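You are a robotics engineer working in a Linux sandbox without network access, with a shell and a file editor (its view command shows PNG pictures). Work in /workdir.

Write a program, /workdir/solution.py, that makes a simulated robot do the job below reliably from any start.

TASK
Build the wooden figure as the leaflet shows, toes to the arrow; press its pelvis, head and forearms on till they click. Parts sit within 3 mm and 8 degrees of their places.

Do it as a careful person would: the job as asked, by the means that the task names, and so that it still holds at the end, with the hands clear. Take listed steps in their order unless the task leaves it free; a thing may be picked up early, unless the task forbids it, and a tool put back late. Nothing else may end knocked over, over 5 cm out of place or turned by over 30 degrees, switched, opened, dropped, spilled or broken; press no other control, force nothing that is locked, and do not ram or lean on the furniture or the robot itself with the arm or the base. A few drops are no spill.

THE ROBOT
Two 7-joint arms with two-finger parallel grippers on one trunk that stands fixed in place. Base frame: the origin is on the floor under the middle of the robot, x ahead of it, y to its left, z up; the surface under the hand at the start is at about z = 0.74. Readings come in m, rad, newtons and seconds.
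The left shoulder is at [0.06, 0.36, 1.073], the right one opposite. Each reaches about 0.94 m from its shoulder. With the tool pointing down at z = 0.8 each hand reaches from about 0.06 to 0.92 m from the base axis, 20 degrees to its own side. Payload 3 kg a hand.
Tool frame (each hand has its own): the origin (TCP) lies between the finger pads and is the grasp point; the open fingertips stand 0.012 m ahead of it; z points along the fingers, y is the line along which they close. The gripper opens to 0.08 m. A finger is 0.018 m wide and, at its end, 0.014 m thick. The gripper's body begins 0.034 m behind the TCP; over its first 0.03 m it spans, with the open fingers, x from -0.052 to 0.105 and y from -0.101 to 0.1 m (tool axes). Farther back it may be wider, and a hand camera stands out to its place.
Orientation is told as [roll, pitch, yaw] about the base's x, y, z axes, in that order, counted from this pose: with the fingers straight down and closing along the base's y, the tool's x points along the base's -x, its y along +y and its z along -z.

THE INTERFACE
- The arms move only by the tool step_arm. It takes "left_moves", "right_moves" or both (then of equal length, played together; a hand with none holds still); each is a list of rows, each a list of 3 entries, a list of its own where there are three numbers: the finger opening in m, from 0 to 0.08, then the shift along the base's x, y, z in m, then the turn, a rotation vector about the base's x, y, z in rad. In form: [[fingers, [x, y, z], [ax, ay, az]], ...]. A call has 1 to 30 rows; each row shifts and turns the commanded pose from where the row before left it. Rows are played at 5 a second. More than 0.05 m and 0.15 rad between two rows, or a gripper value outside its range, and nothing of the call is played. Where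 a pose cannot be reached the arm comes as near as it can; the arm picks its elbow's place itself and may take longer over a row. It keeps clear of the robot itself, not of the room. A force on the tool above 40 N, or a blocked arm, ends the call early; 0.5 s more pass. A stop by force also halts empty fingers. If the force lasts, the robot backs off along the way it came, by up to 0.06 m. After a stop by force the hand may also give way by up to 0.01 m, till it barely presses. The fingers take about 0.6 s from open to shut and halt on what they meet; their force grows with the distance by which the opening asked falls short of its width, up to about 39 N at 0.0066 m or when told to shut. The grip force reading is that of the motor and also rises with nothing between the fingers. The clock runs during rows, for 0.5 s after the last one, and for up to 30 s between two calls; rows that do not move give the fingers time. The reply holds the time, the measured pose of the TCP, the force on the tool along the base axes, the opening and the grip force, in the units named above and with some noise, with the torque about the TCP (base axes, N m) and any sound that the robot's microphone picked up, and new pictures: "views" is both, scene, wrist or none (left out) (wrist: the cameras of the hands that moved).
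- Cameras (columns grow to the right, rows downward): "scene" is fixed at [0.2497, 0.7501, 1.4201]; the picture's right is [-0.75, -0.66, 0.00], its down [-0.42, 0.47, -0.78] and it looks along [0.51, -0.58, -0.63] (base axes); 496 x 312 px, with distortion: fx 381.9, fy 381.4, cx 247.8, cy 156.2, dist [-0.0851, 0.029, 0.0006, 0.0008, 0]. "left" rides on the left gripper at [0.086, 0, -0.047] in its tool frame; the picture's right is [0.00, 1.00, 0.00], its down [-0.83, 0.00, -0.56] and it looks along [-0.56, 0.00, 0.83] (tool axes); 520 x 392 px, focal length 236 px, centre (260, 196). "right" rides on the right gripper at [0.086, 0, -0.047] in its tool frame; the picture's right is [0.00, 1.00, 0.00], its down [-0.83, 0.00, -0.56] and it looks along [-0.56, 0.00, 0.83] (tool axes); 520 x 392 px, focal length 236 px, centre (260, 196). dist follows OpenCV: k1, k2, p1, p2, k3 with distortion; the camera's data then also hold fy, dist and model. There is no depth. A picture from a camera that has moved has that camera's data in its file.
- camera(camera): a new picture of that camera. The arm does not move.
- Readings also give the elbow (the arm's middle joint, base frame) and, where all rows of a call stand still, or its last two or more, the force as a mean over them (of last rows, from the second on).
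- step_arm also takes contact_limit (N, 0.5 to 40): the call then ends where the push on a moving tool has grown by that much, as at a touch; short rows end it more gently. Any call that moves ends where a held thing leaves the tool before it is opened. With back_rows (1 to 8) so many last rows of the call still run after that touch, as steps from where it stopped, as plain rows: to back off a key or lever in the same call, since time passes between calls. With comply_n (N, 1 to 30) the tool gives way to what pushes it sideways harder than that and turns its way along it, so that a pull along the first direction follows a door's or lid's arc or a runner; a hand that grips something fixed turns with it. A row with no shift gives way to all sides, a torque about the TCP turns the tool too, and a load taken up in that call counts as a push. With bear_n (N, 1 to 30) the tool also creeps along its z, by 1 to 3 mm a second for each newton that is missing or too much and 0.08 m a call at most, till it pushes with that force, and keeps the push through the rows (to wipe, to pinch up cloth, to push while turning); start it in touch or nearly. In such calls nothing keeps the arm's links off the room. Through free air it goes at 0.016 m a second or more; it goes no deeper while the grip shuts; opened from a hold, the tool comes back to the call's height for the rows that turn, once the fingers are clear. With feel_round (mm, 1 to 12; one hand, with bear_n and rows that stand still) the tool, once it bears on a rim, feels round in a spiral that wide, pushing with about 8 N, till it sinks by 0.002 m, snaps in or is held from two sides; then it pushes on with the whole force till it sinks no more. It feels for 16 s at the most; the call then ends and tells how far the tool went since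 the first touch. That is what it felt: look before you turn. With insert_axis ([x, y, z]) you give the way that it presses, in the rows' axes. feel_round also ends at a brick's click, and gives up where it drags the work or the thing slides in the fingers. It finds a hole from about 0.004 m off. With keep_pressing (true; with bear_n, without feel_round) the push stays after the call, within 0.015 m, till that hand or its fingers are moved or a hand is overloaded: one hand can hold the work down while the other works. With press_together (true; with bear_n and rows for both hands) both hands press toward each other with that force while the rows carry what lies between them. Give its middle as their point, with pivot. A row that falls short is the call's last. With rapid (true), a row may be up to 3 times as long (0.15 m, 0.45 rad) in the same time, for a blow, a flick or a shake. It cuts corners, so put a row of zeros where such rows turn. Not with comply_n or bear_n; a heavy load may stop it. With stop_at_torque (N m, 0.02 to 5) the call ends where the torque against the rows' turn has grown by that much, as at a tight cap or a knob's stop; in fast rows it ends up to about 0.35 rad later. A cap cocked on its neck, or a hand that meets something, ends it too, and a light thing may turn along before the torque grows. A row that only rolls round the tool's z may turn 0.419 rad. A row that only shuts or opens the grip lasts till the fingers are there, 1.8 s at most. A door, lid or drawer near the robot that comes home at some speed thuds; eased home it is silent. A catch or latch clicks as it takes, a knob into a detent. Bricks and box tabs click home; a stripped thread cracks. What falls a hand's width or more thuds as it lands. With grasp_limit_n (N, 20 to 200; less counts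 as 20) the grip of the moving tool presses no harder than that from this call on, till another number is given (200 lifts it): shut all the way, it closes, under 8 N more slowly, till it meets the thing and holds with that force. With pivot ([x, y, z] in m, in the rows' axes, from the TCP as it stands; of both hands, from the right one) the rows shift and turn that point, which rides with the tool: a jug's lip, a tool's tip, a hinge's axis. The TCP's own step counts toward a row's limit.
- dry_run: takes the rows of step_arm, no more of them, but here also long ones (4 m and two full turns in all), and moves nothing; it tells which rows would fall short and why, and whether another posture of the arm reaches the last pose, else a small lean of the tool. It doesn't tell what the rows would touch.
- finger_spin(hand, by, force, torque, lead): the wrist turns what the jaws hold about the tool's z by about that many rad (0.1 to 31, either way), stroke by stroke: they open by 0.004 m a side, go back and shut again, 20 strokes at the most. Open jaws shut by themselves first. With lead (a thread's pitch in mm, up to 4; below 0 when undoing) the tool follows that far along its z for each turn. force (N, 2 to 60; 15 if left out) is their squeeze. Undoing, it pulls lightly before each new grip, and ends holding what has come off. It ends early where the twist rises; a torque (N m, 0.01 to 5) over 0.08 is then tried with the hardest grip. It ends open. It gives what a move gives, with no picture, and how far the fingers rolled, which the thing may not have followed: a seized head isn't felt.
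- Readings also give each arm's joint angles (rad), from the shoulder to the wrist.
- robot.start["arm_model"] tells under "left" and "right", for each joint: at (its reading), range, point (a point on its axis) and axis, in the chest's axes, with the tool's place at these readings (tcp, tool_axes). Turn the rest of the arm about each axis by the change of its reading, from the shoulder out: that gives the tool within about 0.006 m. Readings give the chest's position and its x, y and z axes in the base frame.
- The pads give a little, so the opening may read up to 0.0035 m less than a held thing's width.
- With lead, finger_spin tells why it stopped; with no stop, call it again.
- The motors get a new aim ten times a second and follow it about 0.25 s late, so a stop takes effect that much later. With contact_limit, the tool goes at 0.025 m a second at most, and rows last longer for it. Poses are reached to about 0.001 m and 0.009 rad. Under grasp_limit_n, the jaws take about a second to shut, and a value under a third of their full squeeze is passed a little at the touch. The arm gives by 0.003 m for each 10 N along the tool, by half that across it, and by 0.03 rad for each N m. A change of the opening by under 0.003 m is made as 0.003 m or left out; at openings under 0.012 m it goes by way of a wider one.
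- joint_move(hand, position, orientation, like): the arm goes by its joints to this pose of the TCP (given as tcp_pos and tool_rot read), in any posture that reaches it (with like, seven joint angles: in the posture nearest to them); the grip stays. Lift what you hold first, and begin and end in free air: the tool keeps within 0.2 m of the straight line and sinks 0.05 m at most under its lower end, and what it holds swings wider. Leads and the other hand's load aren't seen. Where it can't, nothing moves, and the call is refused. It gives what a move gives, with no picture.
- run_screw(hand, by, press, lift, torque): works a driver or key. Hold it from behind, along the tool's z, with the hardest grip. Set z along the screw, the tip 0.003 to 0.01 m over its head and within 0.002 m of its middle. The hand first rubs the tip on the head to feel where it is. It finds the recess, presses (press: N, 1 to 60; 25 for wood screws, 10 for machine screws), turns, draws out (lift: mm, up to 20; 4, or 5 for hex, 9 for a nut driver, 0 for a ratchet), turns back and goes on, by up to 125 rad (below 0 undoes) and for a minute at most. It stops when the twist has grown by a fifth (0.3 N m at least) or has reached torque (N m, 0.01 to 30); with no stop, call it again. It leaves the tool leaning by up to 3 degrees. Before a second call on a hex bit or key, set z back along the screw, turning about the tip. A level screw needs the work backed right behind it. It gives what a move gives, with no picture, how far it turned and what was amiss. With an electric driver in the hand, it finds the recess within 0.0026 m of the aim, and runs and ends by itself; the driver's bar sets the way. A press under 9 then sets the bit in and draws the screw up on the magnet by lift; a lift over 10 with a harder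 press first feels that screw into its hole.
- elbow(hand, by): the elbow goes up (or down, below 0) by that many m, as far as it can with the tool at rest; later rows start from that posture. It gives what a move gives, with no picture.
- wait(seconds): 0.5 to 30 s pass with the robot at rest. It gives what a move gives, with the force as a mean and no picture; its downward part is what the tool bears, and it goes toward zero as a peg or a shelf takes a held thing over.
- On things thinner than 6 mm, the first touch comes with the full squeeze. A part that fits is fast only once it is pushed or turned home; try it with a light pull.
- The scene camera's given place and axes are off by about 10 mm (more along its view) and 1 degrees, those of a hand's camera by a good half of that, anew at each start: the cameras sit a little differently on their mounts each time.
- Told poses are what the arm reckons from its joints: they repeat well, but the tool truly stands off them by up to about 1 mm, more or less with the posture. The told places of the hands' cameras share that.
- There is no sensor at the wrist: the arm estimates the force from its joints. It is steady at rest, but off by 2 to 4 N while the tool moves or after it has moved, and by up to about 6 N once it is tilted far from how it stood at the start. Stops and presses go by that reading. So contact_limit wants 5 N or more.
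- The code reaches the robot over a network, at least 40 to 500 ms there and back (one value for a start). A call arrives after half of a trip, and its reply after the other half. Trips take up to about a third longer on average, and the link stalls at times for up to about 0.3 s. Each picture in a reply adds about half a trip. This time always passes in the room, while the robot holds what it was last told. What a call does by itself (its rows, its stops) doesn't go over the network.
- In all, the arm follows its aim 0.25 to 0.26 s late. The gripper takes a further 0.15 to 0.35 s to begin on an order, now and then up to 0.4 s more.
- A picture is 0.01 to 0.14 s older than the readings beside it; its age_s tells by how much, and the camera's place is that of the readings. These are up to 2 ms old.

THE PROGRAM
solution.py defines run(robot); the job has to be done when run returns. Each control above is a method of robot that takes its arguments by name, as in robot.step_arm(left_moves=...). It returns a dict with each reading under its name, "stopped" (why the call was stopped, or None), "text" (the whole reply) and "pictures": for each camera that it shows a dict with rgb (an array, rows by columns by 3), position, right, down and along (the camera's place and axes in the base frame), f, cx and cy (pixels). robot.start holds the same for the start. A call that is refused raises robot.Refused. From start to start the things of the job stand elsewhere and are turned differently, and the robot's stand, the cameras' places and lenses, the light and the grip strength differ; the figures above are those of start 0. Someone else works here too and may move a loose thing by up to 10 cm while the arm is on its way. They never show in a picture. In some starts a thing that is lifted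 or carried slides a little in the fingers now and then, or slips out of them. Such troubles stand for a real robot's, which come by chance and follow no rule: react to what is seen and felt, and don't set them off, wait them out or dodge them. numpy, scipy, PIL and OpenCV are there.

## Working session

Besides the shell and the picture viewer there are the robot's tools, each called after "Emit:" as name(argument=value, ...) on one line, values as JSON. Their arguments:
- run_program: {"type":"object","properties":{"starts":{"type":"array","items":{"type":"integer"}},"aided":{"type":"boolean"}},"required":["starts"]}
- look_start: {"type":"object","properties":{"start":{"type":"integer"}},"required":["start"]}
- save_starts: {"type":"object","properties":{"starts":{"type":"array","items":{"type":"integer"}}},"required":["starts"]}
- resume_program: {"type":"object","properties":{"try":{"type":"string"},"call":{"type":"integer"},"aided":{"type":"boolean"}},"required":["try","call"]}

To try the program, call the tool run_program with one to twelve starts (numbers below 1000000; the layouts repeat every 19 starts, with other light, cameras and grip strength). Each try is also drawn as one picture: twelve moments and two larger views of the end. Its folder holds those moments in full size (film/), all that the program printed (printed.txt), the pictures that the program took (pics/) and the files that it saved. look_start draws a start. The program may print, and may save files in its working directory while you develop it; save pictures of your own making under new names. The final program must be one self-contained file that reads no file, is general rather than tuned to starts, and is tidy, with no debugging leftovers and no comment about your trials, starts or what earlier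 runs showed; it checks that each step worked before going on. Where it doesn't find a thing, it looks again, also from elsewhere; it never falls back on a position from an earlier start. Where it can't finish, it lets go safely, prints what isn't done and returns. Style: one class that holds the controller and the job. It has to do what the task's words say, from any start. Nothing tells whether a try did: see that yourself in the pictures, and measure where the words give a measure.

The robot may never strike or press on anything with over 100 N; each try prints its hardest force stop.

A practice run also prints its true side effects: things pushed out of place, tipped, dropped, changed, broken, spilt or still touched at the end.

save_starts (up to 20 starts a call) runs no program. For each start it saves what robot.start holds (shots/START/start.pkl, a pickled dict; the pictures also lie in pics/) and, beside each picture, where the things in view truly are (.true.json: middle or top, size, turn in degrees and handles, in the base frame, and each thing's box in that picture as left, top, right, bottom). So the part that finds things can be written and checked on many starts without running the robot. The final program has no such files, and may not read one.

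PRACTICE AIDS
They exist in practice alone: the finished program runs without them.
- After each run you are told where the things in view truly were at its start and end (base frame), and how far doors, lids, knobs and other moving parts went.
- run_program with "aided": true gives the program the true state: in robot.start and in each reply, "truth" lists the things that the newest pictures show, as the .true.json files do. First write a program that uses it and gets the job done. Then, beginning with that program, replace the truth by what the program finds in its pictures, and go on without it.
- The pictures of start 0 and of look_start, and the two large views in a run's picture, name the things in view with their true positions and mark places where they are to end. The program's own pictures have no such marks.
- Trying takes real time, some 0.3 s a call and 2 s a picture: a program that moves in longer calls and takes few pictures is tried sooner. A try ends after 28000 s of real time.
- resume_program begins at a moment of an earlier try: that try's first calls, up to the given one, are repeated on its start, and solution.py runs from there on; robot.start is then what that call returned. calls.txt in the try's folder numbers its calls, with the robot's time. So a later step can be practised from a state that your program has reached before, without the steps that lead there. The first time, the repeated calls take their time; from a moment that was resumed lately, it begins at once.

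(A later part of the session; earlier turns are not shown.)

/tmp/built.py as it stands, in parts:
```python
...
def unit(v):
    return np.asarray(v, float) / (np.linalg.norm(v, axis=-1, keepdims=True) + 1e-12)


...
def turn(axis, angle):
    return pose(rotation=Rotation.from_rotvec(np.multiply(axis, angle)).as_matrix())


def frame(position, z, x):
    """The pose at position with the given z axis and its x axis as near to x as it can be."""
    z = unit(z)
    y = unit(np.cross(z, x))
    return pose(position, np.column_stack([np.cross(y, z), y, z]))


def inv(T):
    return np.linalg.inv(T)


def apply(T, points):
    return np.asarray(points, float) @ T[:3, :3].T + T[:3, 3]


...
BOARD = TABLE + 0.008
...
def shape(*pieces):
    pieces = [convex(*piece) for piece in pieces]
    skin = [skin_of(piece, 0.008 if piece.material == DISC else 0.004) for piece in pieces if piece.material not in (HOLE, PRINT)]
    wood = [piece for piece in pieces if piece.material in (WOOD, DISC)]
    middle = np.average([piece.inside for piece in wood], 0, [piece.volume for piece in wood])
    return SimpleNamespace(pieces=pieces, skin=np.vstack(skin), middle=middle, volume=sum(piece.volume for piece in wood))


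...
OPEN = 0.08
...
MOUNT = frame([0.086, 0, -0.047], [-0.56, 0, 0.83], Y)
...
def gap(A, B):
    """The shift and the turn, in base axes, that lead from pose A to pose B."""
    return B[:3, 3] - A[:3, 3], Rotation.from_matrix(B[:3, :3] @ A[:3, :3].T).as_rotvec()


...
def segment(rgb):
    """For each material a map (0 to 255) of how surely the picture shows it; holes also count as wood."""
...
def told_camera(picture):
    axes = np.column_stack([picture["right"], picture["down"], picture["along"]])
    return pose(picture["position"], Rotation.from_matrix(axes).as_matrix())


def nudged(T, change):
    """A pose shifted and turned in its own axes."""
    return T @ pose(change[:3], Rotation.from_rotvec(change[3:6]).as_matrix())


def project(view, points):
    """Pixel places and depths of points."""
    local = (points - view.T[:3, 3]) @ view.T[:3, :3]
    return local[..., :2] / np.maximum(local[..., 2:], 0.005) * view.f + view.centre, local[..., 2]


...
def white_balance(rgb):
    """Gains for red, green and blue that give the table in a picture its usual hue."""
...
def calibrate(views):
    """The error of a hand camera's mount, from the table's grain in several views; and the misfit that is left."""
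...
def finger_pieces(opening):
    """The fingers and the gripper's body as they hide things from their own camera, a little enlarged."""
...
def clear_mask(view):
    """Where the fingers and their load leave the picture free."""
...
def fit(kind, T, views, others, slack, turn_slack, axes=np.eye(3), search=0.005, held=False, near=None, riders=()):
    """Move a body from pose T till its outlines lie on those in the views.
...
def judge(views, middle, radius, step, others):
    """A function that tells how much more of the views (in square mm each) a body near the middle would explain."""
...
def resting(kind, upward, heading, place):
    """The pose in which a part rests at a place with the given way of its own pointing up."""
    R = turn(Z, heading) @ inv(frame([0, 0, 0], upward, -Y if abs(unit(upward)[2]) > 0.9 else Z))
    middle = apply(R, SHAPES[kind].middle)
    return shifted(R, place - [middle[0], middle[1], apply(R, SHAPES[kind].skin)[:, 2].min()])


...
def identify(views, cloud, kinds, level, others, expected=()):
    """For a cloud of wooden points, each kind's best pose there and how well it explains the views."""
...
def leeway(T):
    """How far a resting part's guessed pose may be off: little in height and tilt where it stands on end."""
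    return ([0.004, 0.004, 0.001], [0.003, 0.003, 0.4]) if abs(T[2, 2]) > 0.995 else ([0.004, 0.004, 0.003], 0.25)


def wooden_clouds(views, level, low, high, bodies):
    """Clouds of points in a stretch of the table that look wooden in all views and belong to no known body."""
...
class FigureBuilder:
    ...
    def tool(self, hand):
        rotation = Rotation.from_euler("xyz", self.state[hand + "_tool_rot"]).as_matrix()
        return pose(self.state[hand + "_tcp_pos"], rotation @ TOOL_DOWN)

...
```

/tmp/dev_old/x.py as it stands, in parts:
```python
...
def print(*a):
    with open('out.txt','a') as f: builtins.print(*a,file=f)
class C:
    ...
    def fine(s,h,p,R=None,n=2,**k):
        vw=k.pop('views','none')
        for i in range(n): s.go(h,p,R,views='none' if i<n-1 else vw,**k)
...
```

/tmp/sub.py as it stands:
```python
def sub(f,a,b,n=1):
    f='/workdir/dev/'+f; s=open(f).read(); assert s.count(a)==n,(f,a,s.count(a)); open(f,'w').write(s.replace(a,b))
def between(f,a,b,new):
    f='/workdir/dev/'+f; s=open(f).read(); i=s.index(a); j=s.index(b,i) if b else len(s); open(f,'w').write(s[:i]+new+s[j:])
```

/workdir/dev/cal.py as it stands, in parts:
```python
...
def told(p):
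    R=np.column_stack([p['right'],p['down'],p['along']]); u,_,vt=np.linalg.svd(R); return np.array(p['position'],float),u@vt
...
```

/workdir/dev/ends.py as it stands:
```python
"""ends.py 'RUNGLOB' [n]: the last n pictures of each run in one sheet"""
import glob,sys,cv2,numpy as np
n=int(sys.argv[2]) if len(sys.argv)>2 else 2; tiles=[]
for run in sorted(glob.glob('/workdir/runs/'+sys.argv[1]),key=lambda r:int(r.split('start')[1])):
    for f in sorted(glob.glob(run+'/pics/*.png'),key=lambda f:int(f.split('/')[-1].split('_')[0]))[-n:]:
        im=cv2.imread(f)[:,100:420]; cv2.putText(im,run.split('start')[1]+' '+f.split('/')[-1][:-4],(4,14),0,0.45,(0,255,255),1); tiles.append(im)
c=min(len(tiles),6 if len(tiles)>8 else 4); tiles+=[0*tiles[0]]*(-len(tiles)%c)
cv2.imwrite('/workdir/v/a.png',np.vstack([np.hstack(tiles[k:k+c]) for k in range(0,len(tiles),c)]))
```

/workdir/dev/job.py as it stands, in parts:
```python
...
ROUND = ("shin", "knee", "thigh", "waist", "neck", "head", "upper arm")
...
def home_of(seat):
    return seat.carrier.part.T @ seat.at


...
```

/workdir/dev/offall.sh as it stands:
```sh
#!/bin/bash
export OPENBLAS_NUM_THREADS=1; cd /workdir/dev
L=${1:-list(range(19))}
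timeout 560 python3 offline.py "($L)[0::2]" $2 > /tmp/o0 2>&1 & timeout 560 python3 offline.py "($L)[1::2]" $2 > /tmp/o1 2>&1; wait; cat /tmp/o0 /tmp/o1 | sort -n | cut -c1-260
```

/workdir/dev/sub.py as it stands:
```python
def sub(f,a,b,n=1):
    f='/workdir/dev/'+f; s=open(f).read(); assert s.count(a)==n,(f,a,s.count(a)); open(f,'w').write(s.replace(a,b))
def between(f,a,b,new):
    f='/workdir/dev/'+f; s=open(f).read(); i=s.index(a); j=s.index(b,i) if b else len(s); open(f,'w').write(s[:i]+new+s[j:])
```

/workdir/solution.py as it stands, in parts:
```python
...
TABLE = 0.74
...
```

View /workdir/v/a.png

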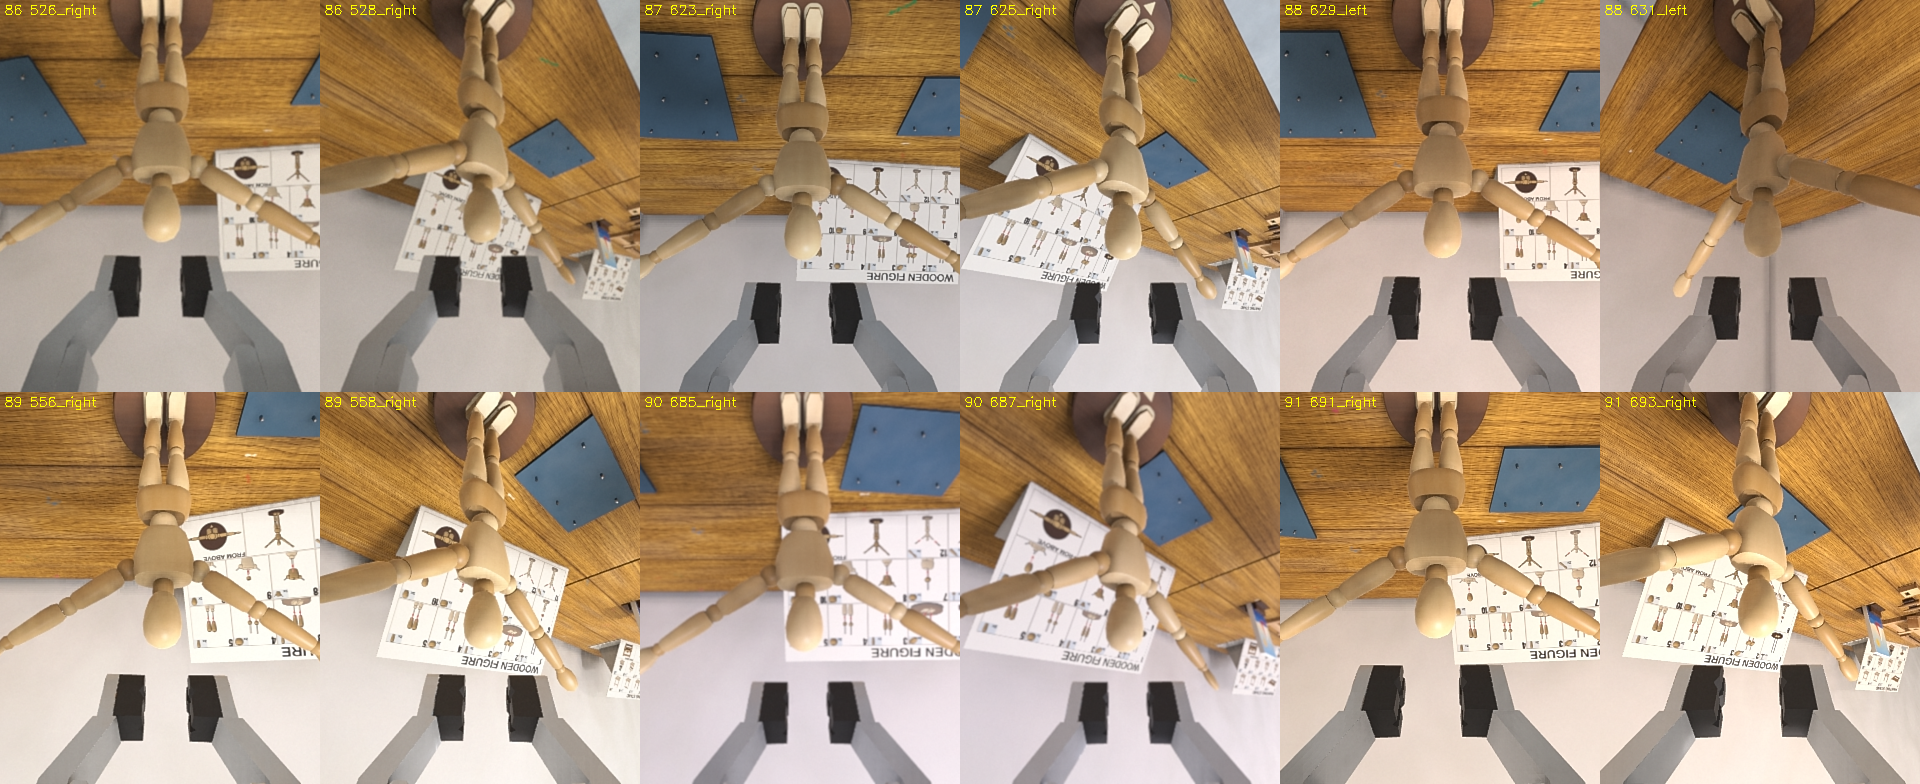

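```bash
cd /workdir; ls runs/041_start91/pics/*.png | tail -34 | xargs -n1 basename | tr '\n' ' '; python3 - <<'E'
import glob,cv2,numpy as np
fs=sorted(glob.glob('/workdir/runs/041_start91/pics/*.png'),key=lambda f:int(f.split('/')[-1].split('_')[0]))[-34:]
t=[]
for f in fs[-30:]:
    im=cv2.resize(cv2.imread(f),None,fx=0.62,fy=0.62,interpolation=cv2.INTER_AREA); cv2.putText(im,f.split('/')[-1][:-4],(4,14),0,0.45,(0,0,255),1); t.append(im)
cv2.imwrite('/workdir/v/a.png',np.vstack([np.hstack(t[k:k+6]) for k in range(0,30,6)]))
E
```

```text
606_right.png 607_right.png 611_right.png 618_right.png 619_right.png 620_right.png 623_right.png 626_right.png 628_right.png 630_right.png 634_right.png 635_right.png 639_right.png 642_right.png 643_right.png 644_right.png 647_right.png 650_right.png 653_right.png 654_right.png 658_right.png 663_right.png 664_right.png 666_right.png 669_right.png 672_right.png 674_right.png 676_right.png 679_right.png 682_right.png 685_right.png 688_right.png 691_right.png 693_right.png 
```

View /workdir/v/a.png

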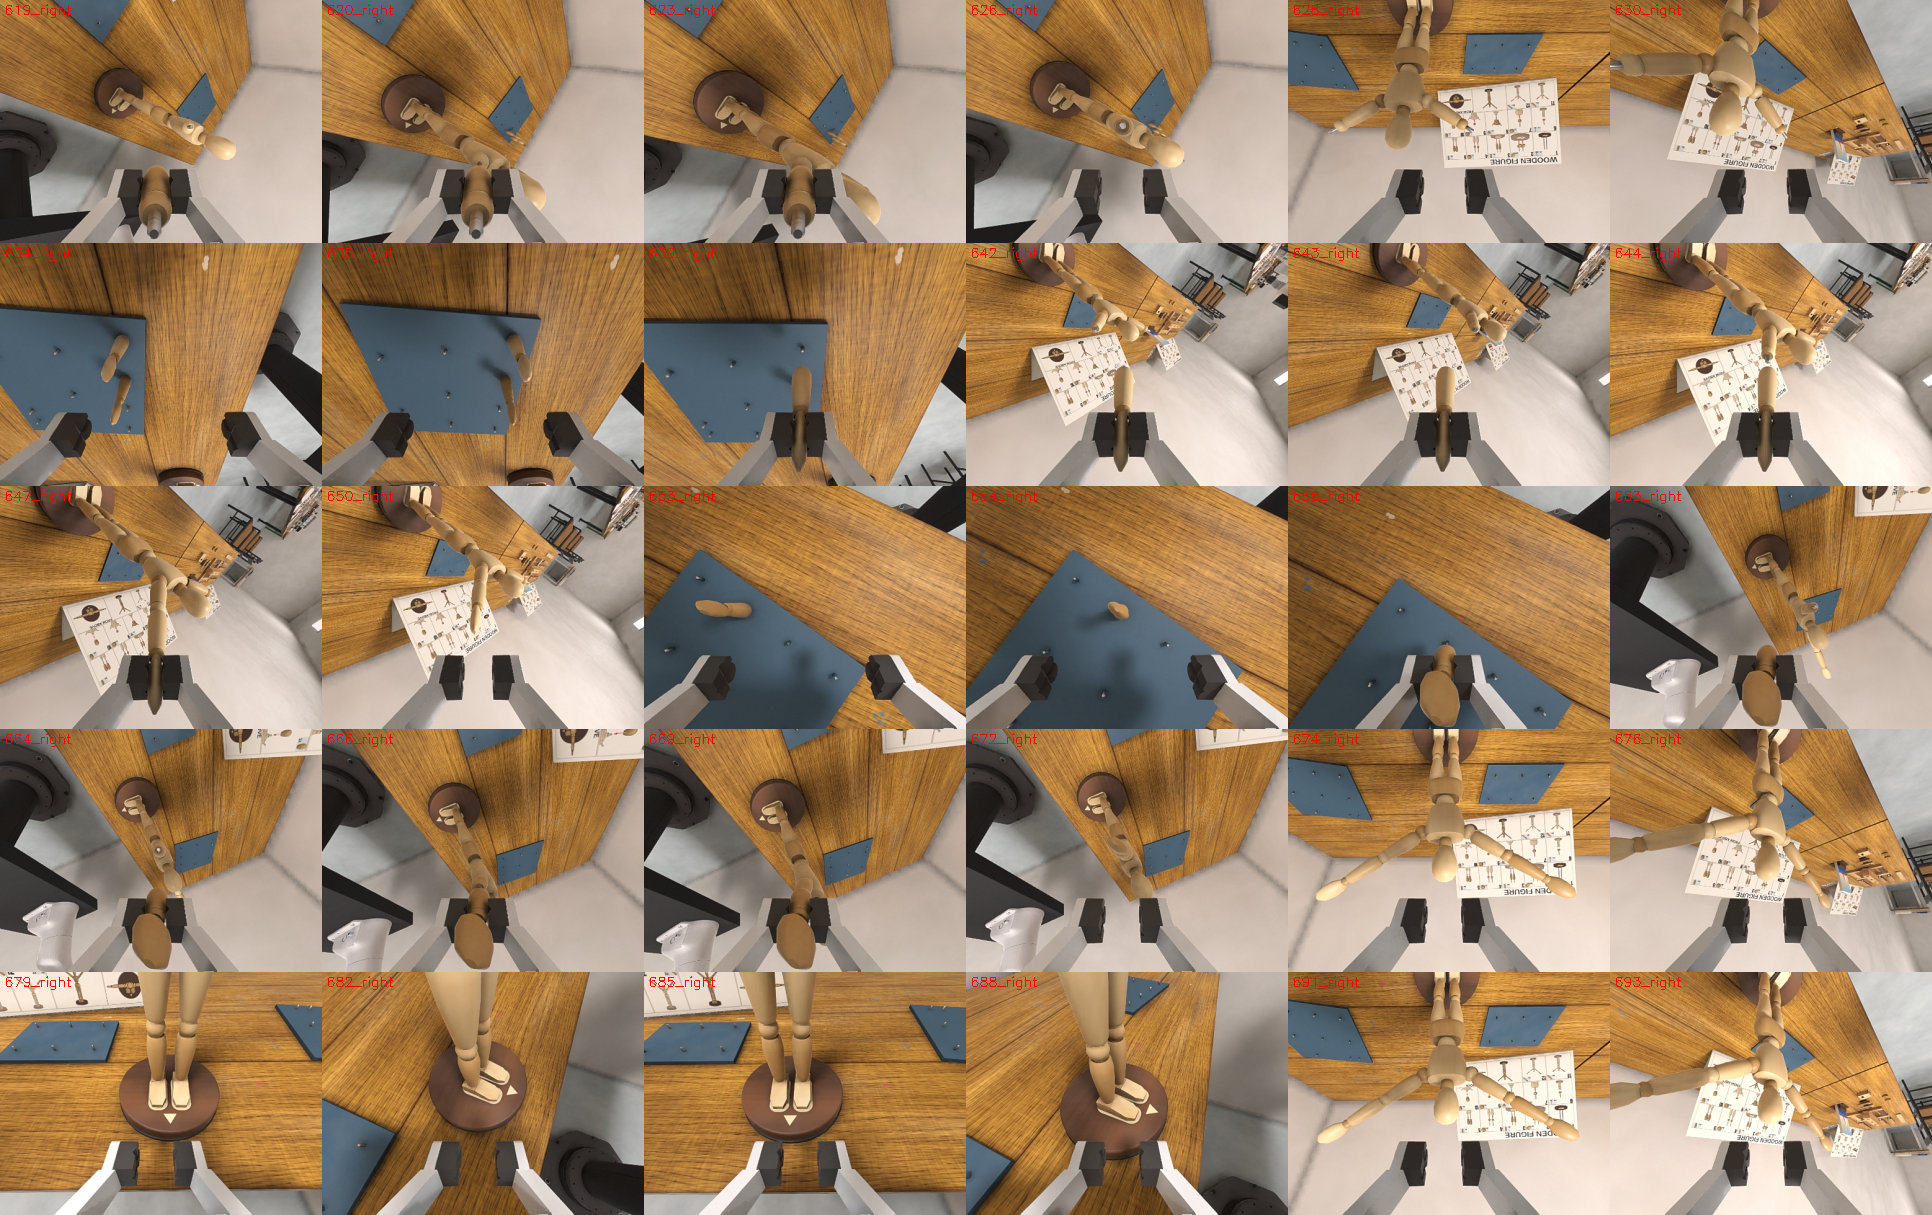

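```bash
cd /workdir/dev; export OPENBLAS_NUM_THREADS=1; cat ../runs/041_start91/pics/653_right.json | tr -d ' \n' | cut -c1-400; echo; ls ../runs/041_start91/pics/*.png | head -22 | xargs -n1 basename | tr '\n' ' '; sed -n '/^def fit/,$p' vision.py; sed -n '/^def told_camera/,/^def project/p' vision.py; grep -n "forearm" shapes.py
```

```text
{"position":[0.6501,-0.3415,0.9223],"right":[-0.4471,0.8944,-0.0044],"down":[0.8929,0.4459,-0.0633],"along":[-0.0546,-0.0322,-0.998],"f":235.5,"cx":260.0,"cy":196.0,"age_s":0.108}

000_left.png 000_right.png 000_scene.png 003_left.png 006_left.png 009_left.png 011_left.png 014_left.png 016_left.png 019_left.png 021_left.png 025_right.png 027_right.png 030_right.png 033_right.png 035_right.png 038_right.png 040_right.png 043_right.png 047_left.png 048_left.png 054_left.png def fit(kind, T, views, others, slack, turn_slack, axes=np.eye(3), search=0.005, held=False, near=None, riders=()):
    """Move a body from pose T till its outlines lie on those in the views.

    slack and turn_slack tell how far it may be off along and about the given axes. A held body's pose is told
    in the tool's frame. With near, only the outline round that point of the body counts. Riders are bodies, with
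    poses in its frame, that count as part of it. Gives the pose, the share of the outline that was found, and the
    outline's length.
    """
    pieces, start = SHAPES[kind].pieces + [moved(piece, at) for rider, at in riders for piece in rider], T
    middle = pieces[0].centre
    spread = np.concatenate([np.broadcast_to(slack, 3), np.broadcast_to(turn_slack, 3)])
    both = np.kron(np.eye(2), axes)
    prior = both @ np.diag(spread ** -2.0) @ both.T
    share = count = 0
    for width in (search, search, max(0.5 * search, 0.0015), 0.0015, 0.001):
        seen, worth = [], []
        for view in views:
            carrier = view.tool if held else np.eye(4)
            points, normals, materials = outline(view, pieces, carrier @ T, others)
            if near is not None:
                nearby = np.linalg.norm(points - near, axis=1) < 0.045
                points, normals, materials = points[nearby], normals[nearby], materials[nearby]
            if len(points):
                pixels, depth = project(view, apply(carrier @ T, points))
                reach = np.clip(width * view.f / depth.mean(), 2.0, 25.0)
                offset, clarity = find_edges(view, pixels, normals, materials, reach)
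                seen.append((view, carrier, points, normals, (pixels * normals).sum(1) + offset, clarity, reach))
                worth.append(np.where(materials == STEEL, 0.3 if held else 1.0, 1.0))
        if not seen:
            return T, 0.0, 0
        for _ in range(3):
            centre = apply(T, middle)
            strayed = np.concatenate([centre - apply(start, middle), gap(start, T)[1]])
            H, g, found = prior.copy(), -prior @ strayed, []
            for view, carrier, points, normals, edge, clarity, reach in seen:
                placed = apply(T, points)
                pixels, depth = project(view, apply(carrier, placed))
                slope = np.column_stack([normals * view.f, -((pixels - view.centre) * normals).sum(1)]) / depth[:, None]
                slope = slope @ view.T[:3, :3].T @ carrier[:3, :3]
                J = np.hstack([slope, np.cross(placed - centre, slope)])
                error = edge - (pixels * normals).sum(1)
                weight = clarity ** 2 / (1 + (error / (0.45 * reach)) ** 2) / 1.2 ** 2
                H, g = H + J.T @ (J * weight[:, None]), g + J.T @ (weight * error)
                found.append((clarity > 0) & (abs(error) < 1.0 + 0.0005 * view.f / depth))
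            change = np.linalg.solve(H, g)
            T = pose(centre + change[:3]) @ turn(change[3:], 1) @ pose(-centre) @ T
        found = np.concatenate(found)
        share, count = np.average(found, weights=np.concatenate(worth)), len(found)
    return T, share, count
def told_camera(picture):
    axes = np.column_stack([picture["right"], picture["down"], picture["along"]])
    return pose(picture["position"], Rotation.from_matrix(axes).as_matrix())


def nudged(T, change):
    """A pose shifted and turned in its own axes."""
    return T @ pose(change[:3], Rotation.from_rotvec(change[3:6]).as_matrix())


def project(view, points):
103:    "forearm": shape((WOOD, lathe([(0, 6.4), (3, 7.4), (10, 7.8), (38, 5.4)])), (WOOD, ball([0, 0, 40.3], 5.1)),
107:STOCK = ["base", "pelvis", "waist", "chest", "neck", "head"] + 2 * ["foot", "shin", "knee", "thigh", "upper arm", "forearm"]
```

```bash
cd /workdir/dev; export OPENBLAS_NUM_THREADS=1; cat > pv.py <<'E'
"""views rebuilt from a run's pics folder"""
import glob,json
from job import *
np.set_printoptions(precision=2,suppress=True,linewidth=200)
def load(run,names,gain,err=np.zeros(6),width=OPEN):
    V=[]
    for n in names:
        p=json.load(open(f'/workdir/runs/{run}/pics/{n}.json')); rgb=cv2.imread(f'/workdir/runs/{run}/pics/{n}.png')[...,::-1]
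        rgb=(rgb*gain).round().clip(0,255).astype(np.uint8); told=told_camera(p)
        v=SimpleNamespace(rgb=rgb,maps=segment(rgb),told=told,f=p['f'],centre=np.array([p['cx'],p['cy']])-0.5,tool=told@inv(MOUNT)); v.T=nudged(told,err)
        v.hand=[(finger_pieces(width),v.tool)]; v.clear=clear_mask(v); V.append(v)
    return V
def setup(run,hand):
    gain=white_balance(cv2.imread(f'/workdir/runs/{run}/pics/000_{hand}.png')[...,::-1])
    names=sorted(f.split('/')[-1][:-4] for f in glob.glob(f'/workdir/runs/{run}/pics/*_{hand}.png'))[1:9]
    S=load(run,names,gain); err,m=calibrate(S); return gain,err,S
E
cat > /tmp/a.py <<'E'
import sys; sys.path.insert(0,'/workdir/dev')
from pv import *
run='041_start91'; gain,err,S=setup(run,'right'); print(err*1000)
V=load(run,['653_right','654_right'],gain,err)
level=lambda p:np.full(np.shape(p)[:-1],BOARD)
cl=wooden_clouds(V,level,(0.55,-0.45),(0.75,-0.25),[]); print([(c.mean(0),len(c)) for c in cl])
c=cl[0]; mid=c.mean(0); fine=judge(V,mid,0.05,0.0012,[])
for yaw in range(0,180,15):
    T=resting('forearm',Z,np.radians(yaw),np.append(mid[:2],BOARD)); T2,sh,n=fit('forearm',T,V,[],*leeway(T),search=0.006)
    print(yaw,'%.0f'%(np.degrees(np.arctan2(T2[1,0],T2[0,0]))%180),T2[:3,3]*1000,'%.2f'%sh,n,'%.0f'%fine('forearm',T2))
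f=identify(V,c,{'forearm'},level,[]); T=f['forearm'][1]; print(np.degrees(np.arctan2(T[1,0],T[0,0]))%180,f['forearm'][0])
H=load(run,['658_right'],gain,err,0.012)[0]; print('tool y',np.degrees(np.arctan2(H.tool[1,1],H.tool[0,1]))%180, H.tool[:3,3])
E
python3 /tmp/a.py
```

```text
[  3.26   3.61  10.28 -16.16  -3.69   7.45]
[(array([ 0.68, -0.4 ,  0.78]), 138)]
0 80 [ 677.17 -399.66  749.96] 0.99 117 392
15 81 [ 677.17 -399.64  750.  ] 1.00 117 392
30 81 [ 677.16 -399.61  750.04] 1.00 117 393
45 90 [ 676.99 -399.56  750.04] 0.94 117 377
60 118 [ 677.29 -400.15  748.25] 0.68 116 335
75 128 [ 677.33 -400.13  748.17] 0.64 112 320
90 137 [ 677.23 -399.75  748.29] 0.61 110 316
105 79 [ 677.21 -399.79  749.75] 0.99 115 393
120 79 [ 677.19 -399.75  749.81] 0.98 117 393
135 79 [ 677.2  -399.76  749.8 ] 0.98 118 393
150 79 [ 677.2  -399.75  749.8 ] 0.98 118 393
165 79 [ 677.2  -399.74  749.8 ] 0.98 118 393
80.30030666457054 408.1702333549073
tool y 116.5556889566637 [ 0.68 -0.4   0.83]
```

```bash
cd /workdir/dev; export OPENBLAS_NUM_THREADS=1; cat > /tmp/a.py <<'E'
import sys; sys.path.insert(0,'/workdir/dev')
from pv import *
run='041_start91'; gain,err,S=setup(run,'right')
H=load(run,['658_right','669_right','672_right'],gain,err,0.011)
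T0=resting('forearm',Z,0,[0.6772,-0.3996,BOARD]); T0=frame([0.6772,-0.3996,0.748+0.045],Z,turn(Z,np.radians(80))[:3,0])
g=inv(H[0].tool)@T0; print(g); print(H[1].tool); print('placed',H[1].tool@g)
for a in range(-90,90,15):
    T,sh,n=fit('forearm',g@turn(Z,np.radians(a)),[H[0]],[],[0.0008,0.0008,0.004],[0.15,0.015,0.015],np.eye(3),0.005,held=True)
    T2,sh2,n2=fit('forearm',g@turn(Z,np.radians(a)),[H[0]],[],[0.0008,0.0008,0.004],0.3,np.eye(3),0.005,held=True)
    print(a,'%.2f'%sh,n,np.degrees(gap(g,T)[1]),'%.2f'%sh2,np.degrees(gap(g,T2)[1]))
cv2.imwrite('/workdir/v/a.png',np.hstack([cv2.resize(cv2.imread(f'/workdir/runs/{run}/pics/{n}_right.png')[100:392,130:390],None,fx=1.7,fy=1.7) for n in (658,669,672)]+[cv2.resize(cv2.imread(f'/workdir/runs/{run}/pics/691_right.png')[100:392,0:260],None,fx=1.7,fy=1.7)]))
E
python3 /tmp/a.py
```

```text
Traceback (most recent call last):
  File "/tmp/a.py", line 5, in <module>
    T0=resting('forearm',Z,0,[0.6772,-0.3996,BOARD]); T0=frame([0.6772,-0.3996,0.748+0.045],Z,turn(Z,np.radians(80))[:3,0])
  File "/workdir/dev/find.py", line 122, in resting
    return shifted(R, place - [middle[0], middle[1], apply(R, SHAPES[kind].skin)[:, 2].min()])
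                      ~~~~~~^~~~~~~~~~~~~~~~~~~~~~~~~~~~~~~~~~~~~~~~~~~~~~~~~~~~~~~~~~~~~~~~~
TypeError: unsupported operand type(s) for -: 'list' and 'list'
```

```bash
cd /workdir/dev; export OPENBLAS_NUM_THREADS=1; sed -i "s/T0=resting('forearm',Z,0,\[0.6772,-0.3996,BOARD\]); //" /tmp/a.py; python3 /tmp/a.py
```

```text
[[-0.47  0.64  0.61 -0.02]
 [ 0.8   0.6  -0.    0.  ]
 [-0.36  0.49 -0.79  0.03]
 [ 0.    0.    0.    1.  ]]
[[ 0.34  0.91  0.23  0.6 ]
 [ 0.93 -0.28 -0.25  0.1 ]
 [-0.16  0.3  -0.94  1.07]
 [ 0.    0.    0.    1.  ]]
placed [[ 0.49  0.87  0.02  0.6 ]
 [-0.57  0.3   0.76  0.08]
 [ 0.66 -0.38  0.65  1.04]
 [ 0.    0.    0.    1.  ]]
-90 0.80 30 [-51.23  -0.75  71.98] 0.92 [-69.62  -0.77  96.43]
-75 0.79 29 [-42.39   0.31  60.45] 0.92 [-72.35  -0.72  99.8 ]
-60 0.75 28 [-33.54   0.42  48.32] 0.94 [-63.41  -0.75  88.33]
-45 0.75 28 [-24.99   1.53  35.87] 1.00 [-1.11  1.73  0.89]
-30 0.86 29 [-16.9    2.01  23.58] 1.00 [-0.73  1.76  0.37]
-15 0.94 31 [-8.54  1.13 11.07] 1.00 [ 0.    1.7  -0.66]
0 1.00 34 [-0.51  1.15 -0.02] 1.00 [ 0.46  1.73 -1.24]
15 0.92 37 [  8.71   1.56 -11.68] 1.00 [ 0.66  1.75 -1.54]
30 0.89 38 [ 19.22   1.76 -24.06] 1.00 [ 1.13  1.78 -2.15]
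45 0.89 38 [ 28.88   2.17 -35.97] 0.92 [ 31.72   2.9  -40.15]
60 0.95 37 [ 38.37   2.21 -47.99] 0.92 [ 30.14   2.78 -38.09]
75 0.91 34 [ 47.74   2.58 -59.99] 0.92 [ 30.75   2.74 -38.87]
```

```bash
cd /workdir/dev; export OPENBLAS_NUM_THREADS=1; cat > /tmp/a.py <<'E'
import sys; sys.path.insert(0,'/workdir/dev')
from pv import *
run='041_start91'; gain,err,S=setup(run,'right')
H=load(run,['647_right'],gain,err,0.008); print(H[0].tool)
t=[]
for n in ('647','650','663','672','674','676','691','693'):
    v=load(run,[n+'_right'],gain,err)[0]; p=project(v,np.array([0.607,-0.119,1.07]))[0].round().astype(int)
    im=cv2.copyMakeBorder(v.rgb[...,::-1].copy(),300,300,300,300,0); p=np.clip(p,-200,600)+300
    t.append(cv2.resize(im[p[1]-50:p[1]+50,p[0]-50:p[0]+50],None,fx=4,fy=4,interpolation=cv2.INTER_CUBIC))
cv2.imwrite('/workdir/v/a.png',np.vstack([np.hstack(t[:4]),np.hstack(t[4:])]))
V=load(run,['691_right','693_right'],gain,err)
for side in (-1,1):
  ax=unit(np.array([0,side*0.777,0.629])); T0=frame(np.array([0.606,side*0.104,1.056])-0.035*ax,ax,np.cross(X,ax))
  gn=judge(V,apply(T0,0.055*Z),0.025,0.001,[])
  T0=fit('forearm',T0,V,[],0.003,[0.02,0.02,0.01],T0[:3,:3],0.005)[0]
  print(side,[(a,round(gn('forearm',T0@turn(Z,np.radians(a))))) for a in range(-90,90,15)])
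  for a in (-60,0,60):
    T,sh,n=fit('forearm',T0@turn(Z,np.radians(a)),V,[],0.002,[0.02,0.02,0.5],T0[:3,:3],0.004); print('  ',a,'%.2f'%sh,np.degrees(gap(T0,T)[1]@T0[:3,2]).round())
E
python3 /tmp/a.py
```

```text
[[-0.86 -0.5  -0.    0.61]
 [-0.32  0.55  0.77 -0.12]
 [-0.39  0.66 -0.64  1.07]
 [ 0.    0.    0.    1.  ]]
-1 [(-90, 311), (-75, 340), (-60, 356), (-45, 358), (-30, 351), (-15, 351), (0, 352), (15, 345), (30, 317), (45, 288), (60, 272), (75, 284)]
   -60 0.89 -56.0
   0 0.80 16.0
   60 0.78 20.0
1 [(-90, 209), (-75, 184), (-60, 166), (-45, 166), (-30, 186), (-15, 216), (0, 243), (15, 256), (30, 255), (45, 250), (60, 245), (75, 231)]
   -60 0.75 -129.0
   0 0.80 26.0
   60 0.78 41.0
```

```bash
cd /workdir/dev; grep -n -A3 "def assume" bak8/job.py bak9/job.py | cut -c1-200; grep -h "sits upper arm\|sits forearm" ../runs/032*/out.txt | grep -o "sits [a-z ]*True\|yaw.*" | paste -sd' ' | cut -c1-900
```

```text
bak9/job.py:537:    def assume(self, seat, part):
bak9/job.py-538-        seat.part, part.T, part.height = part, home_of(seat) @ turn(Z, seat.spin), TABLE + seat.on_base[2, 3]
bak9/job.py-539-        part.mounted, part.carrier, part.sure = True, seat.carrier.part, False
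bak9/job.py-540-
yaw-178/-13 sits upper arm True yaw-179/-13 sits upper arm True yaw134/-42 sits forearm True sits forearm True sits upper arm True yaw-177/-11 sits upper arm True yaw138/-37 sits forearm True sits forearm True sits upper arm True yaw-19/-2 sits upper arm True yaw93/87 sits forearm True sits forearm True yaw-85/-88 sits upper arm True yaw-17/0 sits upper arm True yaw91/86 sits forearm True sits forearm True sits upper arm True yaw-134/15 sits upper arm True yaw158/-27 sits forearm True sits forearm True sits upper arm True yaw-133/22 sits upper arm True yaw156/-26 sits forearm True sits forearm True sits upper arm True yaw50/17 sits upper arm True yaw92/-40 sits forearm True sits forearm True sits upper arm True yaw50/18 sits upper arm True yaw92/-35 sits forearm True sits forearm True yaw-160/-20 sits upper arm True yaw-159/-20 sits upper arm True yaw90/-68 sits forearm True sits forearmgrep: bak8/job.py: No such file or directory
```

```bash
cd /workdir/dev; python3 - <<'E'
from sub import *
sub('job.py','''        seat.part, part.T, part.height = part, home_of(seat) @ turn(Z, seat.spin), TABLE + seat.on_base[2, 3]
        part.mounted, part.carrier, part.sure = True, seat.carrier.part, False
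''','''        """Take it that a part sits on a seat; a round one counts as not turned."""
        seat.part, part.T = part, home_of(seat) @ turn(Z, 0.0 if seat.kind in ROUND else seat.spin)
        part.mounted, part.carrier, part.height, part.sure = True, seat.carrier.part, TABLE + seat.on_base[2, 3], False
''')
E
export OPENBLAS_NUM_THREADS=1; ./offall.sh '[4,5,6,7,8,9]'; cp stub.txt ../solution.py
```

```text
4 ok 462 100s site[0.63 0.  ] + thigh; + shin; B; + pelvis
5 ok 482 176s site[ 0.6  -0.01] + foot; NO chest; B; + chest; B; + thigh
6 ok 463 129s site[0.6 0. ] + upper arm; NO head; B; + head; B
7 ok 485 140s site[ 0.62 -0.02] NO pelvis; B; + pelvis; B; + shin; + head
8 ok 487 112s site[0.67 0.  ] + shin; B; + thigh; + foot; + foot
9 ok 421 96s site[0.58 0.  ] + neck; B
```

Emit:
run_program(starts=[92,93,94,95,96,97], aided=true)

```text
start 92: the program ran to its end; ended at 1457 s after 653 calls; force stops 0; side effects: none; picture: runs/042_start92/film.png
truly, at the start (base frame, m): figure base middle [0.671, -0.058, 0.832], turned -56.0 degrees; figure foot middle [0.8, 0.097, 0.747], turned 100.0 degrees; figure shin middle [0.591, 0.163, 0.769], turned 76.0 degrees; knee ball middle [0.635, 0.232, 0.747], turned -145.0 degrees; figure thigh middle [0.648, 0.117, 0.769], turned 44.0 degrees; figure foot middle [0.718, 0.374, 0.747], turned 143.0 degrees; figure shin middle [0.845, 0.261, 0.777], turned 28.0 degrees; knee ball middle [0.784, 0.424, 0.747], turned -74.0 degrees; figure thigh middle [0.764, 0.258, 0.777], turned 51.0 degrees; waist ball middle [0.809, -0.086, 0.748], turned 21.0 degrees; figure chest middle [0.899, -0.294, 0.778], turned -49.0 degrees; figure neck middle [0.757, -0.349, 0.754], turned 133.0 degrees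; upper arm middle [0.65, -0.215, 0.77], turned -142.0 degrees; upper arm middle [0.862, -0.089, 0.77], turned 92.0 degrees; figure pelvis middle [0.791, -0.4, 0.763], turned -142.0 degrees; figure head middle [0.589, -0.227, 0.753], turned 133.0 degrees
truly, at the end (base frame, m): figure base middle [0.622, -0.001, 0.832], turned -93.0 degrees; figure foot middle [0.61, 0.013, 0.769], turned -90.0 degrees; figure shin middle [0.621, -0.015, 0.806], turned 60.0 degrees; knee ball middle [0.621, -0.015, 0.842], turned -134.0 degrees; figure thigh middle [0.621, -0.015, 0.878], turned 25.0 degrees; figure foot middle [0.608, -0.015, 0.769], turned 89.0 degrees; figure shin middle [0.622, 0.013, 0.806], turned 44.0 degrees; knee ball middle [0.622, 0.013, 0.842], turned -101.0 degrees; figure thigh middle [0.622, 0.013, 0.878], turned 5.0 degrees; waist ball middle [0.622, -0.001, 0.948], turned 3.0 degrees; figure chest middle [0.622, -0.001, 0.986], turned 86.0 degrees; upper arm middle [0.618, -0.061, 1.022], turned 156.0 degrees; upper arm middle [0.626, 0.058, 1.022], turned 76.0 degrees; figure pelvis middle [0.622, -0.001, 0.971], turned 86.0 degrees; figure head middle [0.622, -0.001, 1.041], turned -87.0 degrees; figure forearm middle [0.628, 0.103, 1.056], turned 83.0 degrees
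The figure is built.
done 653 270 1456.5

start 93: the program ran to its end; ended at 1162 s after 531 calls; force stops 0; side effects: none; picture: runs/042_start93/film.png
truly, at the start (base frame, m): figure base middle [0.563, -0.082, 0.832], turned -117.0 degrees; figure foot middle [0.785, -0.003, 0.747], turned 180.0 degrees; figure shin middle [0.492, 0.08, 0.769], turned 90.0 degrees; knee ball middle [0.758, 0.285, 0.747], turned -110.0 degrees; figure thigh middle [0.72, 0.331, 0.769], turned -169.0 degrees; figure foot middle [0.772, 0.096, 0.747], turned -174.0 degrees; figure shin middle [0.539, 0.328, 0.769], turned 119.0 degrees; knee ball middle [0.477, 0.151, 0.747], turned -142.0 degrees; figure thigh middle [0.537, 0.164, 0.777], turned 176.0 degrees; waist ball middle [0.721, -0.095, 0.748], turned -151.0 degrees; figure chest middle [0.682, -0.492, 0.77], turned -170.0 degrees; figure neck middle [0.755, -0.326, 0.754], turned -106.0 degrees; upper arm middle [0.698, -0.021, 0.77], turned 21.0 degrees; upper arm middle [0.94, -0.361, 0.77], turned 34.0 degrees; figure pelvis middle [0.531, -0.252, 0.753], turned 66.0 degrees; figure head middle [0.836, -0.159, 0.753], turned 147.0 degrees
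truly, at the end (base frame, m): figure base middle [0.604, 0.001, 0.832], turned -90.0 degrees; figure foot middle [0.592, -0.013, 0.769], turned -89.0 degrees; figure shin middle [0.604, -0.013, 0.806], turned 130.0 degrees; knee ball middle [0.604, 0.015, 0.842], turned 166.0 degrees; figure thigh middle [0.604, 0.016, 0.878], turned 132.0 degrees; figure foot middle [0.592, 0.015, 0.769], turned -88.0 degrees; figure shin middle [0.604, 0.015, 0.806], turned 137.0 degrees; knee ball middle [0.604, -0.013, 0.842], turned -166.0 degrees; figure thigh middle [0.604, -0.013, 0.878], turned -166.0 degrees; waist ball middle [0.604, 0.001, 0.948], turned -150.0 degrees; figure chest middle [0.604, 0.001, 0.986], turned -88.0 degrees; figure neck middle [0.603, 0.001, 1.014], turned -84.0 degrees; upper arm middle [0.602, 0.061, 1.022], turned -45.0 degrees; upper arm middle [0.606, -0.058, 1.022], turned -21.0 degrees; figure pelvis middle [0.604, 0.001, 0.971], turned 90.0 degrees; figure head middle [0.605, 0.001, 1.041], turned 140.0 degrees
The figure is built.
done 531 209 1161.9

start 94: the program ran to its end; ended at 1226 s after 549 calls; force stops 0; side effects: none; picture: runs/042_start94/film.png
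truly, at the start (base frame, m): figure base middle [0.574, 0.086, 0.832], turned -3.0 degrees; figure foot middle [0.513, 0.395, 0.747], turned -128.0 degrees; figure shin middle [0.553, 0.508, 0.769], turned 17.0 degrees; knee ball middle [0.841, 0.045, 0.747], turned -169.0 degrees; figure thigh middle [0.718, 0.378, 0.777], turned -133.0 degrees; figure foot middle [0.57, 0.253, 0.747], turned -102.0 degrees; figure shin middle [0.822, 0.13, 0.769], turned -47.0 degrees; knee ball middle [0.598, 0.414, 0.747], turned -16.0 degrees; figure thigh middle [0.488, 0.333, 0.769], turned -132.0 degrees; waist ball middle [0.569, -0.025, 0.748], turned -156.0 degrees; figure chest middle [0.746, -0.255, 0.778], turned 44.0 degrees; figure neck middle [0.593, -0.121, 0.746], turned 122.0 degrees; upper arm middle [0.61, -0.076, 0.77], turned 79.0 degrees; upper arm middle [0.654, -0.154, 0.778], turned 83.0 degrees; figure pelvis middle [0.724, 0.096, 0.75], turned -37.0 degrees; figure head middle [0.709, -0.063, 0.753], turned 118.0 degrees
truly, at the end (base frame, m): figure base middle [0.595, 0.0, 0.832], turned -89.0 degrees; figure foot middle [0.582, -0.014, 0.769], turned -88.0 degrees; figure shin middle [0.594, 0.014, 0.806], turned -7.0 degrees; knee ball middle [0.595, -0.014, 0.842], turned -24.0 degrees; figure thigh middle [0.594, 0.014, 0.878], turned 159.0 degrees; figure foot middle [0.582, 0.013, 0.769], turned -88.0 degrees; figure shin middle [0.595, -0.014, 0.806], turned -74.0 degrees; knee ball middle [0.594, 0.014, 0.842], turned -171.0 degrees; figure thigh middle [0.595, -0.014, 0.878], turned -155.0 degrees; waist ball middle [0.595, 0.0, 0.948], turned -133.0 degrees; figure chest middle [0.594, 0.0, 0.986], turned 91.0 degrees; figure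 neck middle [0.594, 0.0, 1.014], turned 138.0 degrees; upper arm middle [0.595, -0.06, 1.022], turned 26.0 degrees; upper arm middle [0.594, 0.059, 1.022], turned -10.0 degrees; figure pelvis middle [0.595, 0.0, 0.971], turned 91.0 degrees; figure head middle [0.594, 0.0, 1.041], turned 112.0 degrees
The figure is built.
done 549 215 1225.6

start 95: the program ran to its end; ended at 1492 s after 638 calls; force stops 0; side effects: none; picture: runs/042_start95/film.png
truly, at the start (base frame, m): figure base middle [0.881, 0.034, 0.832], turned -132.0 degrees; figure foot middle [0.578, 0.256, 0.747], turned -45.0 degrees; figure shin middle [0.674, 0.22, 0.769], turned -12.0 degrees; knee ball middle [0.665, 0.416, 0.747], turned -174.0 degrees; figure thigh middle [0.743, 0.311, 0.777], turned -125.0 degrees; figure foot middle [0.611, 0.089, 0.747], turned -109.0 degrees; figure shin middle [0.706, 0.111, 0.769], turned 148.0 degrees; knee ball middle [0.621, 0.188, 0.747], turned 153.0 degrees; figure thigh middle [0.677, 0.172, 0.769], turned 14.0 degrees; waist ball middle [0.818, 0.184, 0.748], turned -92.0 degrees; figure chest middle [0.565, -0.15, 0.77], turned 105.0 degrees; figure neck middle [0.532, -0.368, 0.746], turned 135.0 degrees; upper arm middle [0.715, 0.067, 0.77], turned 77.0 degrees; upper arm middle [0.754, -0.165, 0.778], turned 93.0 degrees; figure pelvis middle [0.556, -0.045, 0.75], turned 45.0 degrees; figure head middle [0.639, -0.383, 0.753], turned -5.0 degrees
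truly, at the end (base frame, m): figure base middle [0.602, 0.001, 0.832], turned -89.0 degrees; figure foot middle [0.59, 0.014, 0.769], turned -89.0 degrees; figure shin middle [0.602, 0.015, 0.806], turned 14.0 degrees; knee ball middle [0.602, 0.015, 0.842], turned 112.0 degrees; figure thigh middle [0.602, 0.015, 0.878], turned -172.0 degrees; figure foot middle [0.59, -0.014, 0.769], turned -87.0 degrees; figure shin middle [0.602, -0.013, 0.806], turned 160.0 degrees; knee ball middle [0.603, -0.013, 0.842], turned 146.0 degrees; figure thigh middle [0.602, -0.013, 0.878], turned -12.0 degrees; waist ball middle [0.602, 0.001, 0.948], turned -148.0 degrees; figure chest middle [0.602, 0.001, 0.986], turned 93.0 degrees; figure neck middle [0.602, 0.001, 1.014], turned -136.0 degrees; upper arm middle [0.599, 0.06, 1.022], turned 14.0 degrees; upper arm middle [0.605, -0.059, 1.022], turned 105.0 degrees; figure pelvis middle [0.602, 0.001, 0.971], turned 92.0 degrees; figure head middle [0.603, 0.0, 1.041], turned 128.0 degrees
The figure is built.
done 638 260 1492.0

start 96: the program ran to its end; ended at 1279 s after 525 calls; force stops 0; side effects: none; picture: runs/042_start96/film.png
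truly, at the start (base frame, m): figure base middle [0.707, -0.006, 0.832], turned 35.0 degrees; figure foot middle [0.653, 0.289, 0.747], turned 134.0 degrees; figure shin middle [0.577, 0.423, 0.769], turned -162.0 degrees; knee ball middle [0.545, 0.099, 0.747], turned 70.0 degrees; figure thigh middle [0.66, 0.219, 0.769], turned -121.0 degrees; figure foot middle [0.525, 0.406, 0.747], turned 173.0 degrees; figure shin middle [0.602, 0.268, 0.769], turned -85.0 degrees; knee ball middle [0.753, 0.299, 0.755], turned 138.0 degrees; figure thigh middle [0.873, 0.119, 0.75], turned -167.0 degrees; waist ball middle [0.576, -0.41, 0.748], turned -165.0 degrees; figure chest middle [0.586, -0.248, 0.77], turned -169.0 degrees; figure neck middle [0.765, -0.376, 0.754], turned -69.0 degrees; upper arm middle [0.547, 0.041, 0.77], turned 152.0 degrees; upper arm middle [0.614, -0.133, 0.77], turned 143.0 degrees; figure pelvis middle [0.885, -0.051, 0.75], turned 87.0 degrees; figure head middle [0.562, -0.055, 0.753], turned -140.0 degrees
truly, at the end (base frame, m): figure base middle [0.664, 0.001, 0.832], turned -90.0 degrees; figure foot middle [0.652, -0.014, 0.769], turned -86.0 degrees; figure shin middle [0.664, 0.015, 0.806], turned -178.0 degrees; knee ball middle [0.664, -0.013, 0.842], turned 29.0 degrees; figure thigh middle [0.663, 0.015, 0.878], turned -140.0 degrees; figure foot middle [0.651, 0.014, 0.769], turned -87.0 degrees; figure shin middle [0.664, -0.013, 0.806], turned -73.0 degrees; knee ball middle [0.664, 0.015, 0.842], turned 128.0 degrees; figure thigh middle [0.664, -0.013, 0.878], turned 73.0 degrees; waist ball middle [0.664, 0.002, 0.948], turned -122.0 degrees; figure chest middle [0.664, 0.001, 0.986], turned 90.0 degrees; figure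 neck middle [0.664, 0.001, 1.014], turned -17.0 degrees; upper arm middle [0.664, 0.061, 1.022], turned -157.0 degrees; upper arm middle [0.664, -0.058, 1.022], turned 112.0 degrees; figure pelvis middle [0.664, 0.001, 0.971], turned 92.0 degrees; figure head middle [0.664, 0.002, 1.041], turned -82.0 degrees
The figure is built.
done 525 201 1279.2

start 97: the program ran to its end; ended at 1170 s after 550 calls; force stops 1, the hardest at 40 N; side effects: none; picture: runs/042_start97/film.png
truly, at the start (base frame, m): figure base middle [0.724, 0.041, 0.832], turned -73.0 degrees; figure foot middle [0.465, 0.161, 0.747], turned -71.0 degrees; figure shin middle [0.431, 0.292, 0.769], turned -86.0 degrees; knee ball middle [0.621, 0.229, 0.747], turned -52.0 degrees; figure thigh middle [0.385, 0.186, 0.769], turned 80.0 degrees; figure foot middle [0.367, 0.23, 0.747], turned 86.0 degrees; figure shin middle [0.497, 0.318, 0.777], turned -86.0 degrees; knee ball middle [0.564, 0.064, 0.747], turned 93.0 degrees; figure thigh middle [0.439, 0.355, 0.769], turned 172.0 degrees; waist ball middle [0.447, -0.007, 0.748], turned -94.0 degrees; figure chest middle [0.684, -0.208, 0.77], turned -45.0 degrees; figure neck middle [0.428, -0.068, 0.746], turned 115.0 degrees; upper arm middle [0.464, 0.095, 0.77], turned 158.0 degrees; upper arm middle [0.345, 0.09, 0.77], turned -115.0 degrees; figure pelvis middle [0.662, -0.354, 0.753], turned -125.0 degrees; figure head middle [0.541, -0.099, 0.754], turned 30.0 degrees
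truly, at the end (base frame, m): figure base middle [0.635, 0.001, 0.832], turned -90.0 degrees; figure foot middle [0.622, 0.015, 0.769], turned -89.0 degrees; figure shin middle [0.635, -0.013, 0.806], turned -144.0 degrees; knee ball middle [0.635, 0.015, 0.842], turned -45.0 degrees; figure thigh middle [0.634, -0.013, 0.878], turned 58.0 degrees; figure foot middle [0.622, -0.013, 0.769], turned -88.0 degrees; figure shin middle [0.635, 0.015, 0.806], turned -161.0 degrees; knee ball middle [0.635, -0.013, 0.842], turned 109.0 degrees; figure thigh middle [0.635, 0.015, 0.878], turned -139.0 degrees; waist ball middle [0.634, 0.001, 0.948], turned -88.0 degrees; figure chest middle [0.635, 0.001, 0.986], turned 90.0 degrees; figure neck middle [0.634, 0.001, 1.014], turned -5.0 degrees; upper arm middle [0.635, 0.06, 1.022], turned -142.0 degrees; upper arm middle [0.635, -0.059, 1.022], turned 165.0 degrees; figure pelvis middle [0.635, 0.001, 0.971], turned 90.0 degrees; figure head middle [0.635, 0.001, 1.041], turned 14.0 degrees
The figure is built.
done 550 222 1170.3
```

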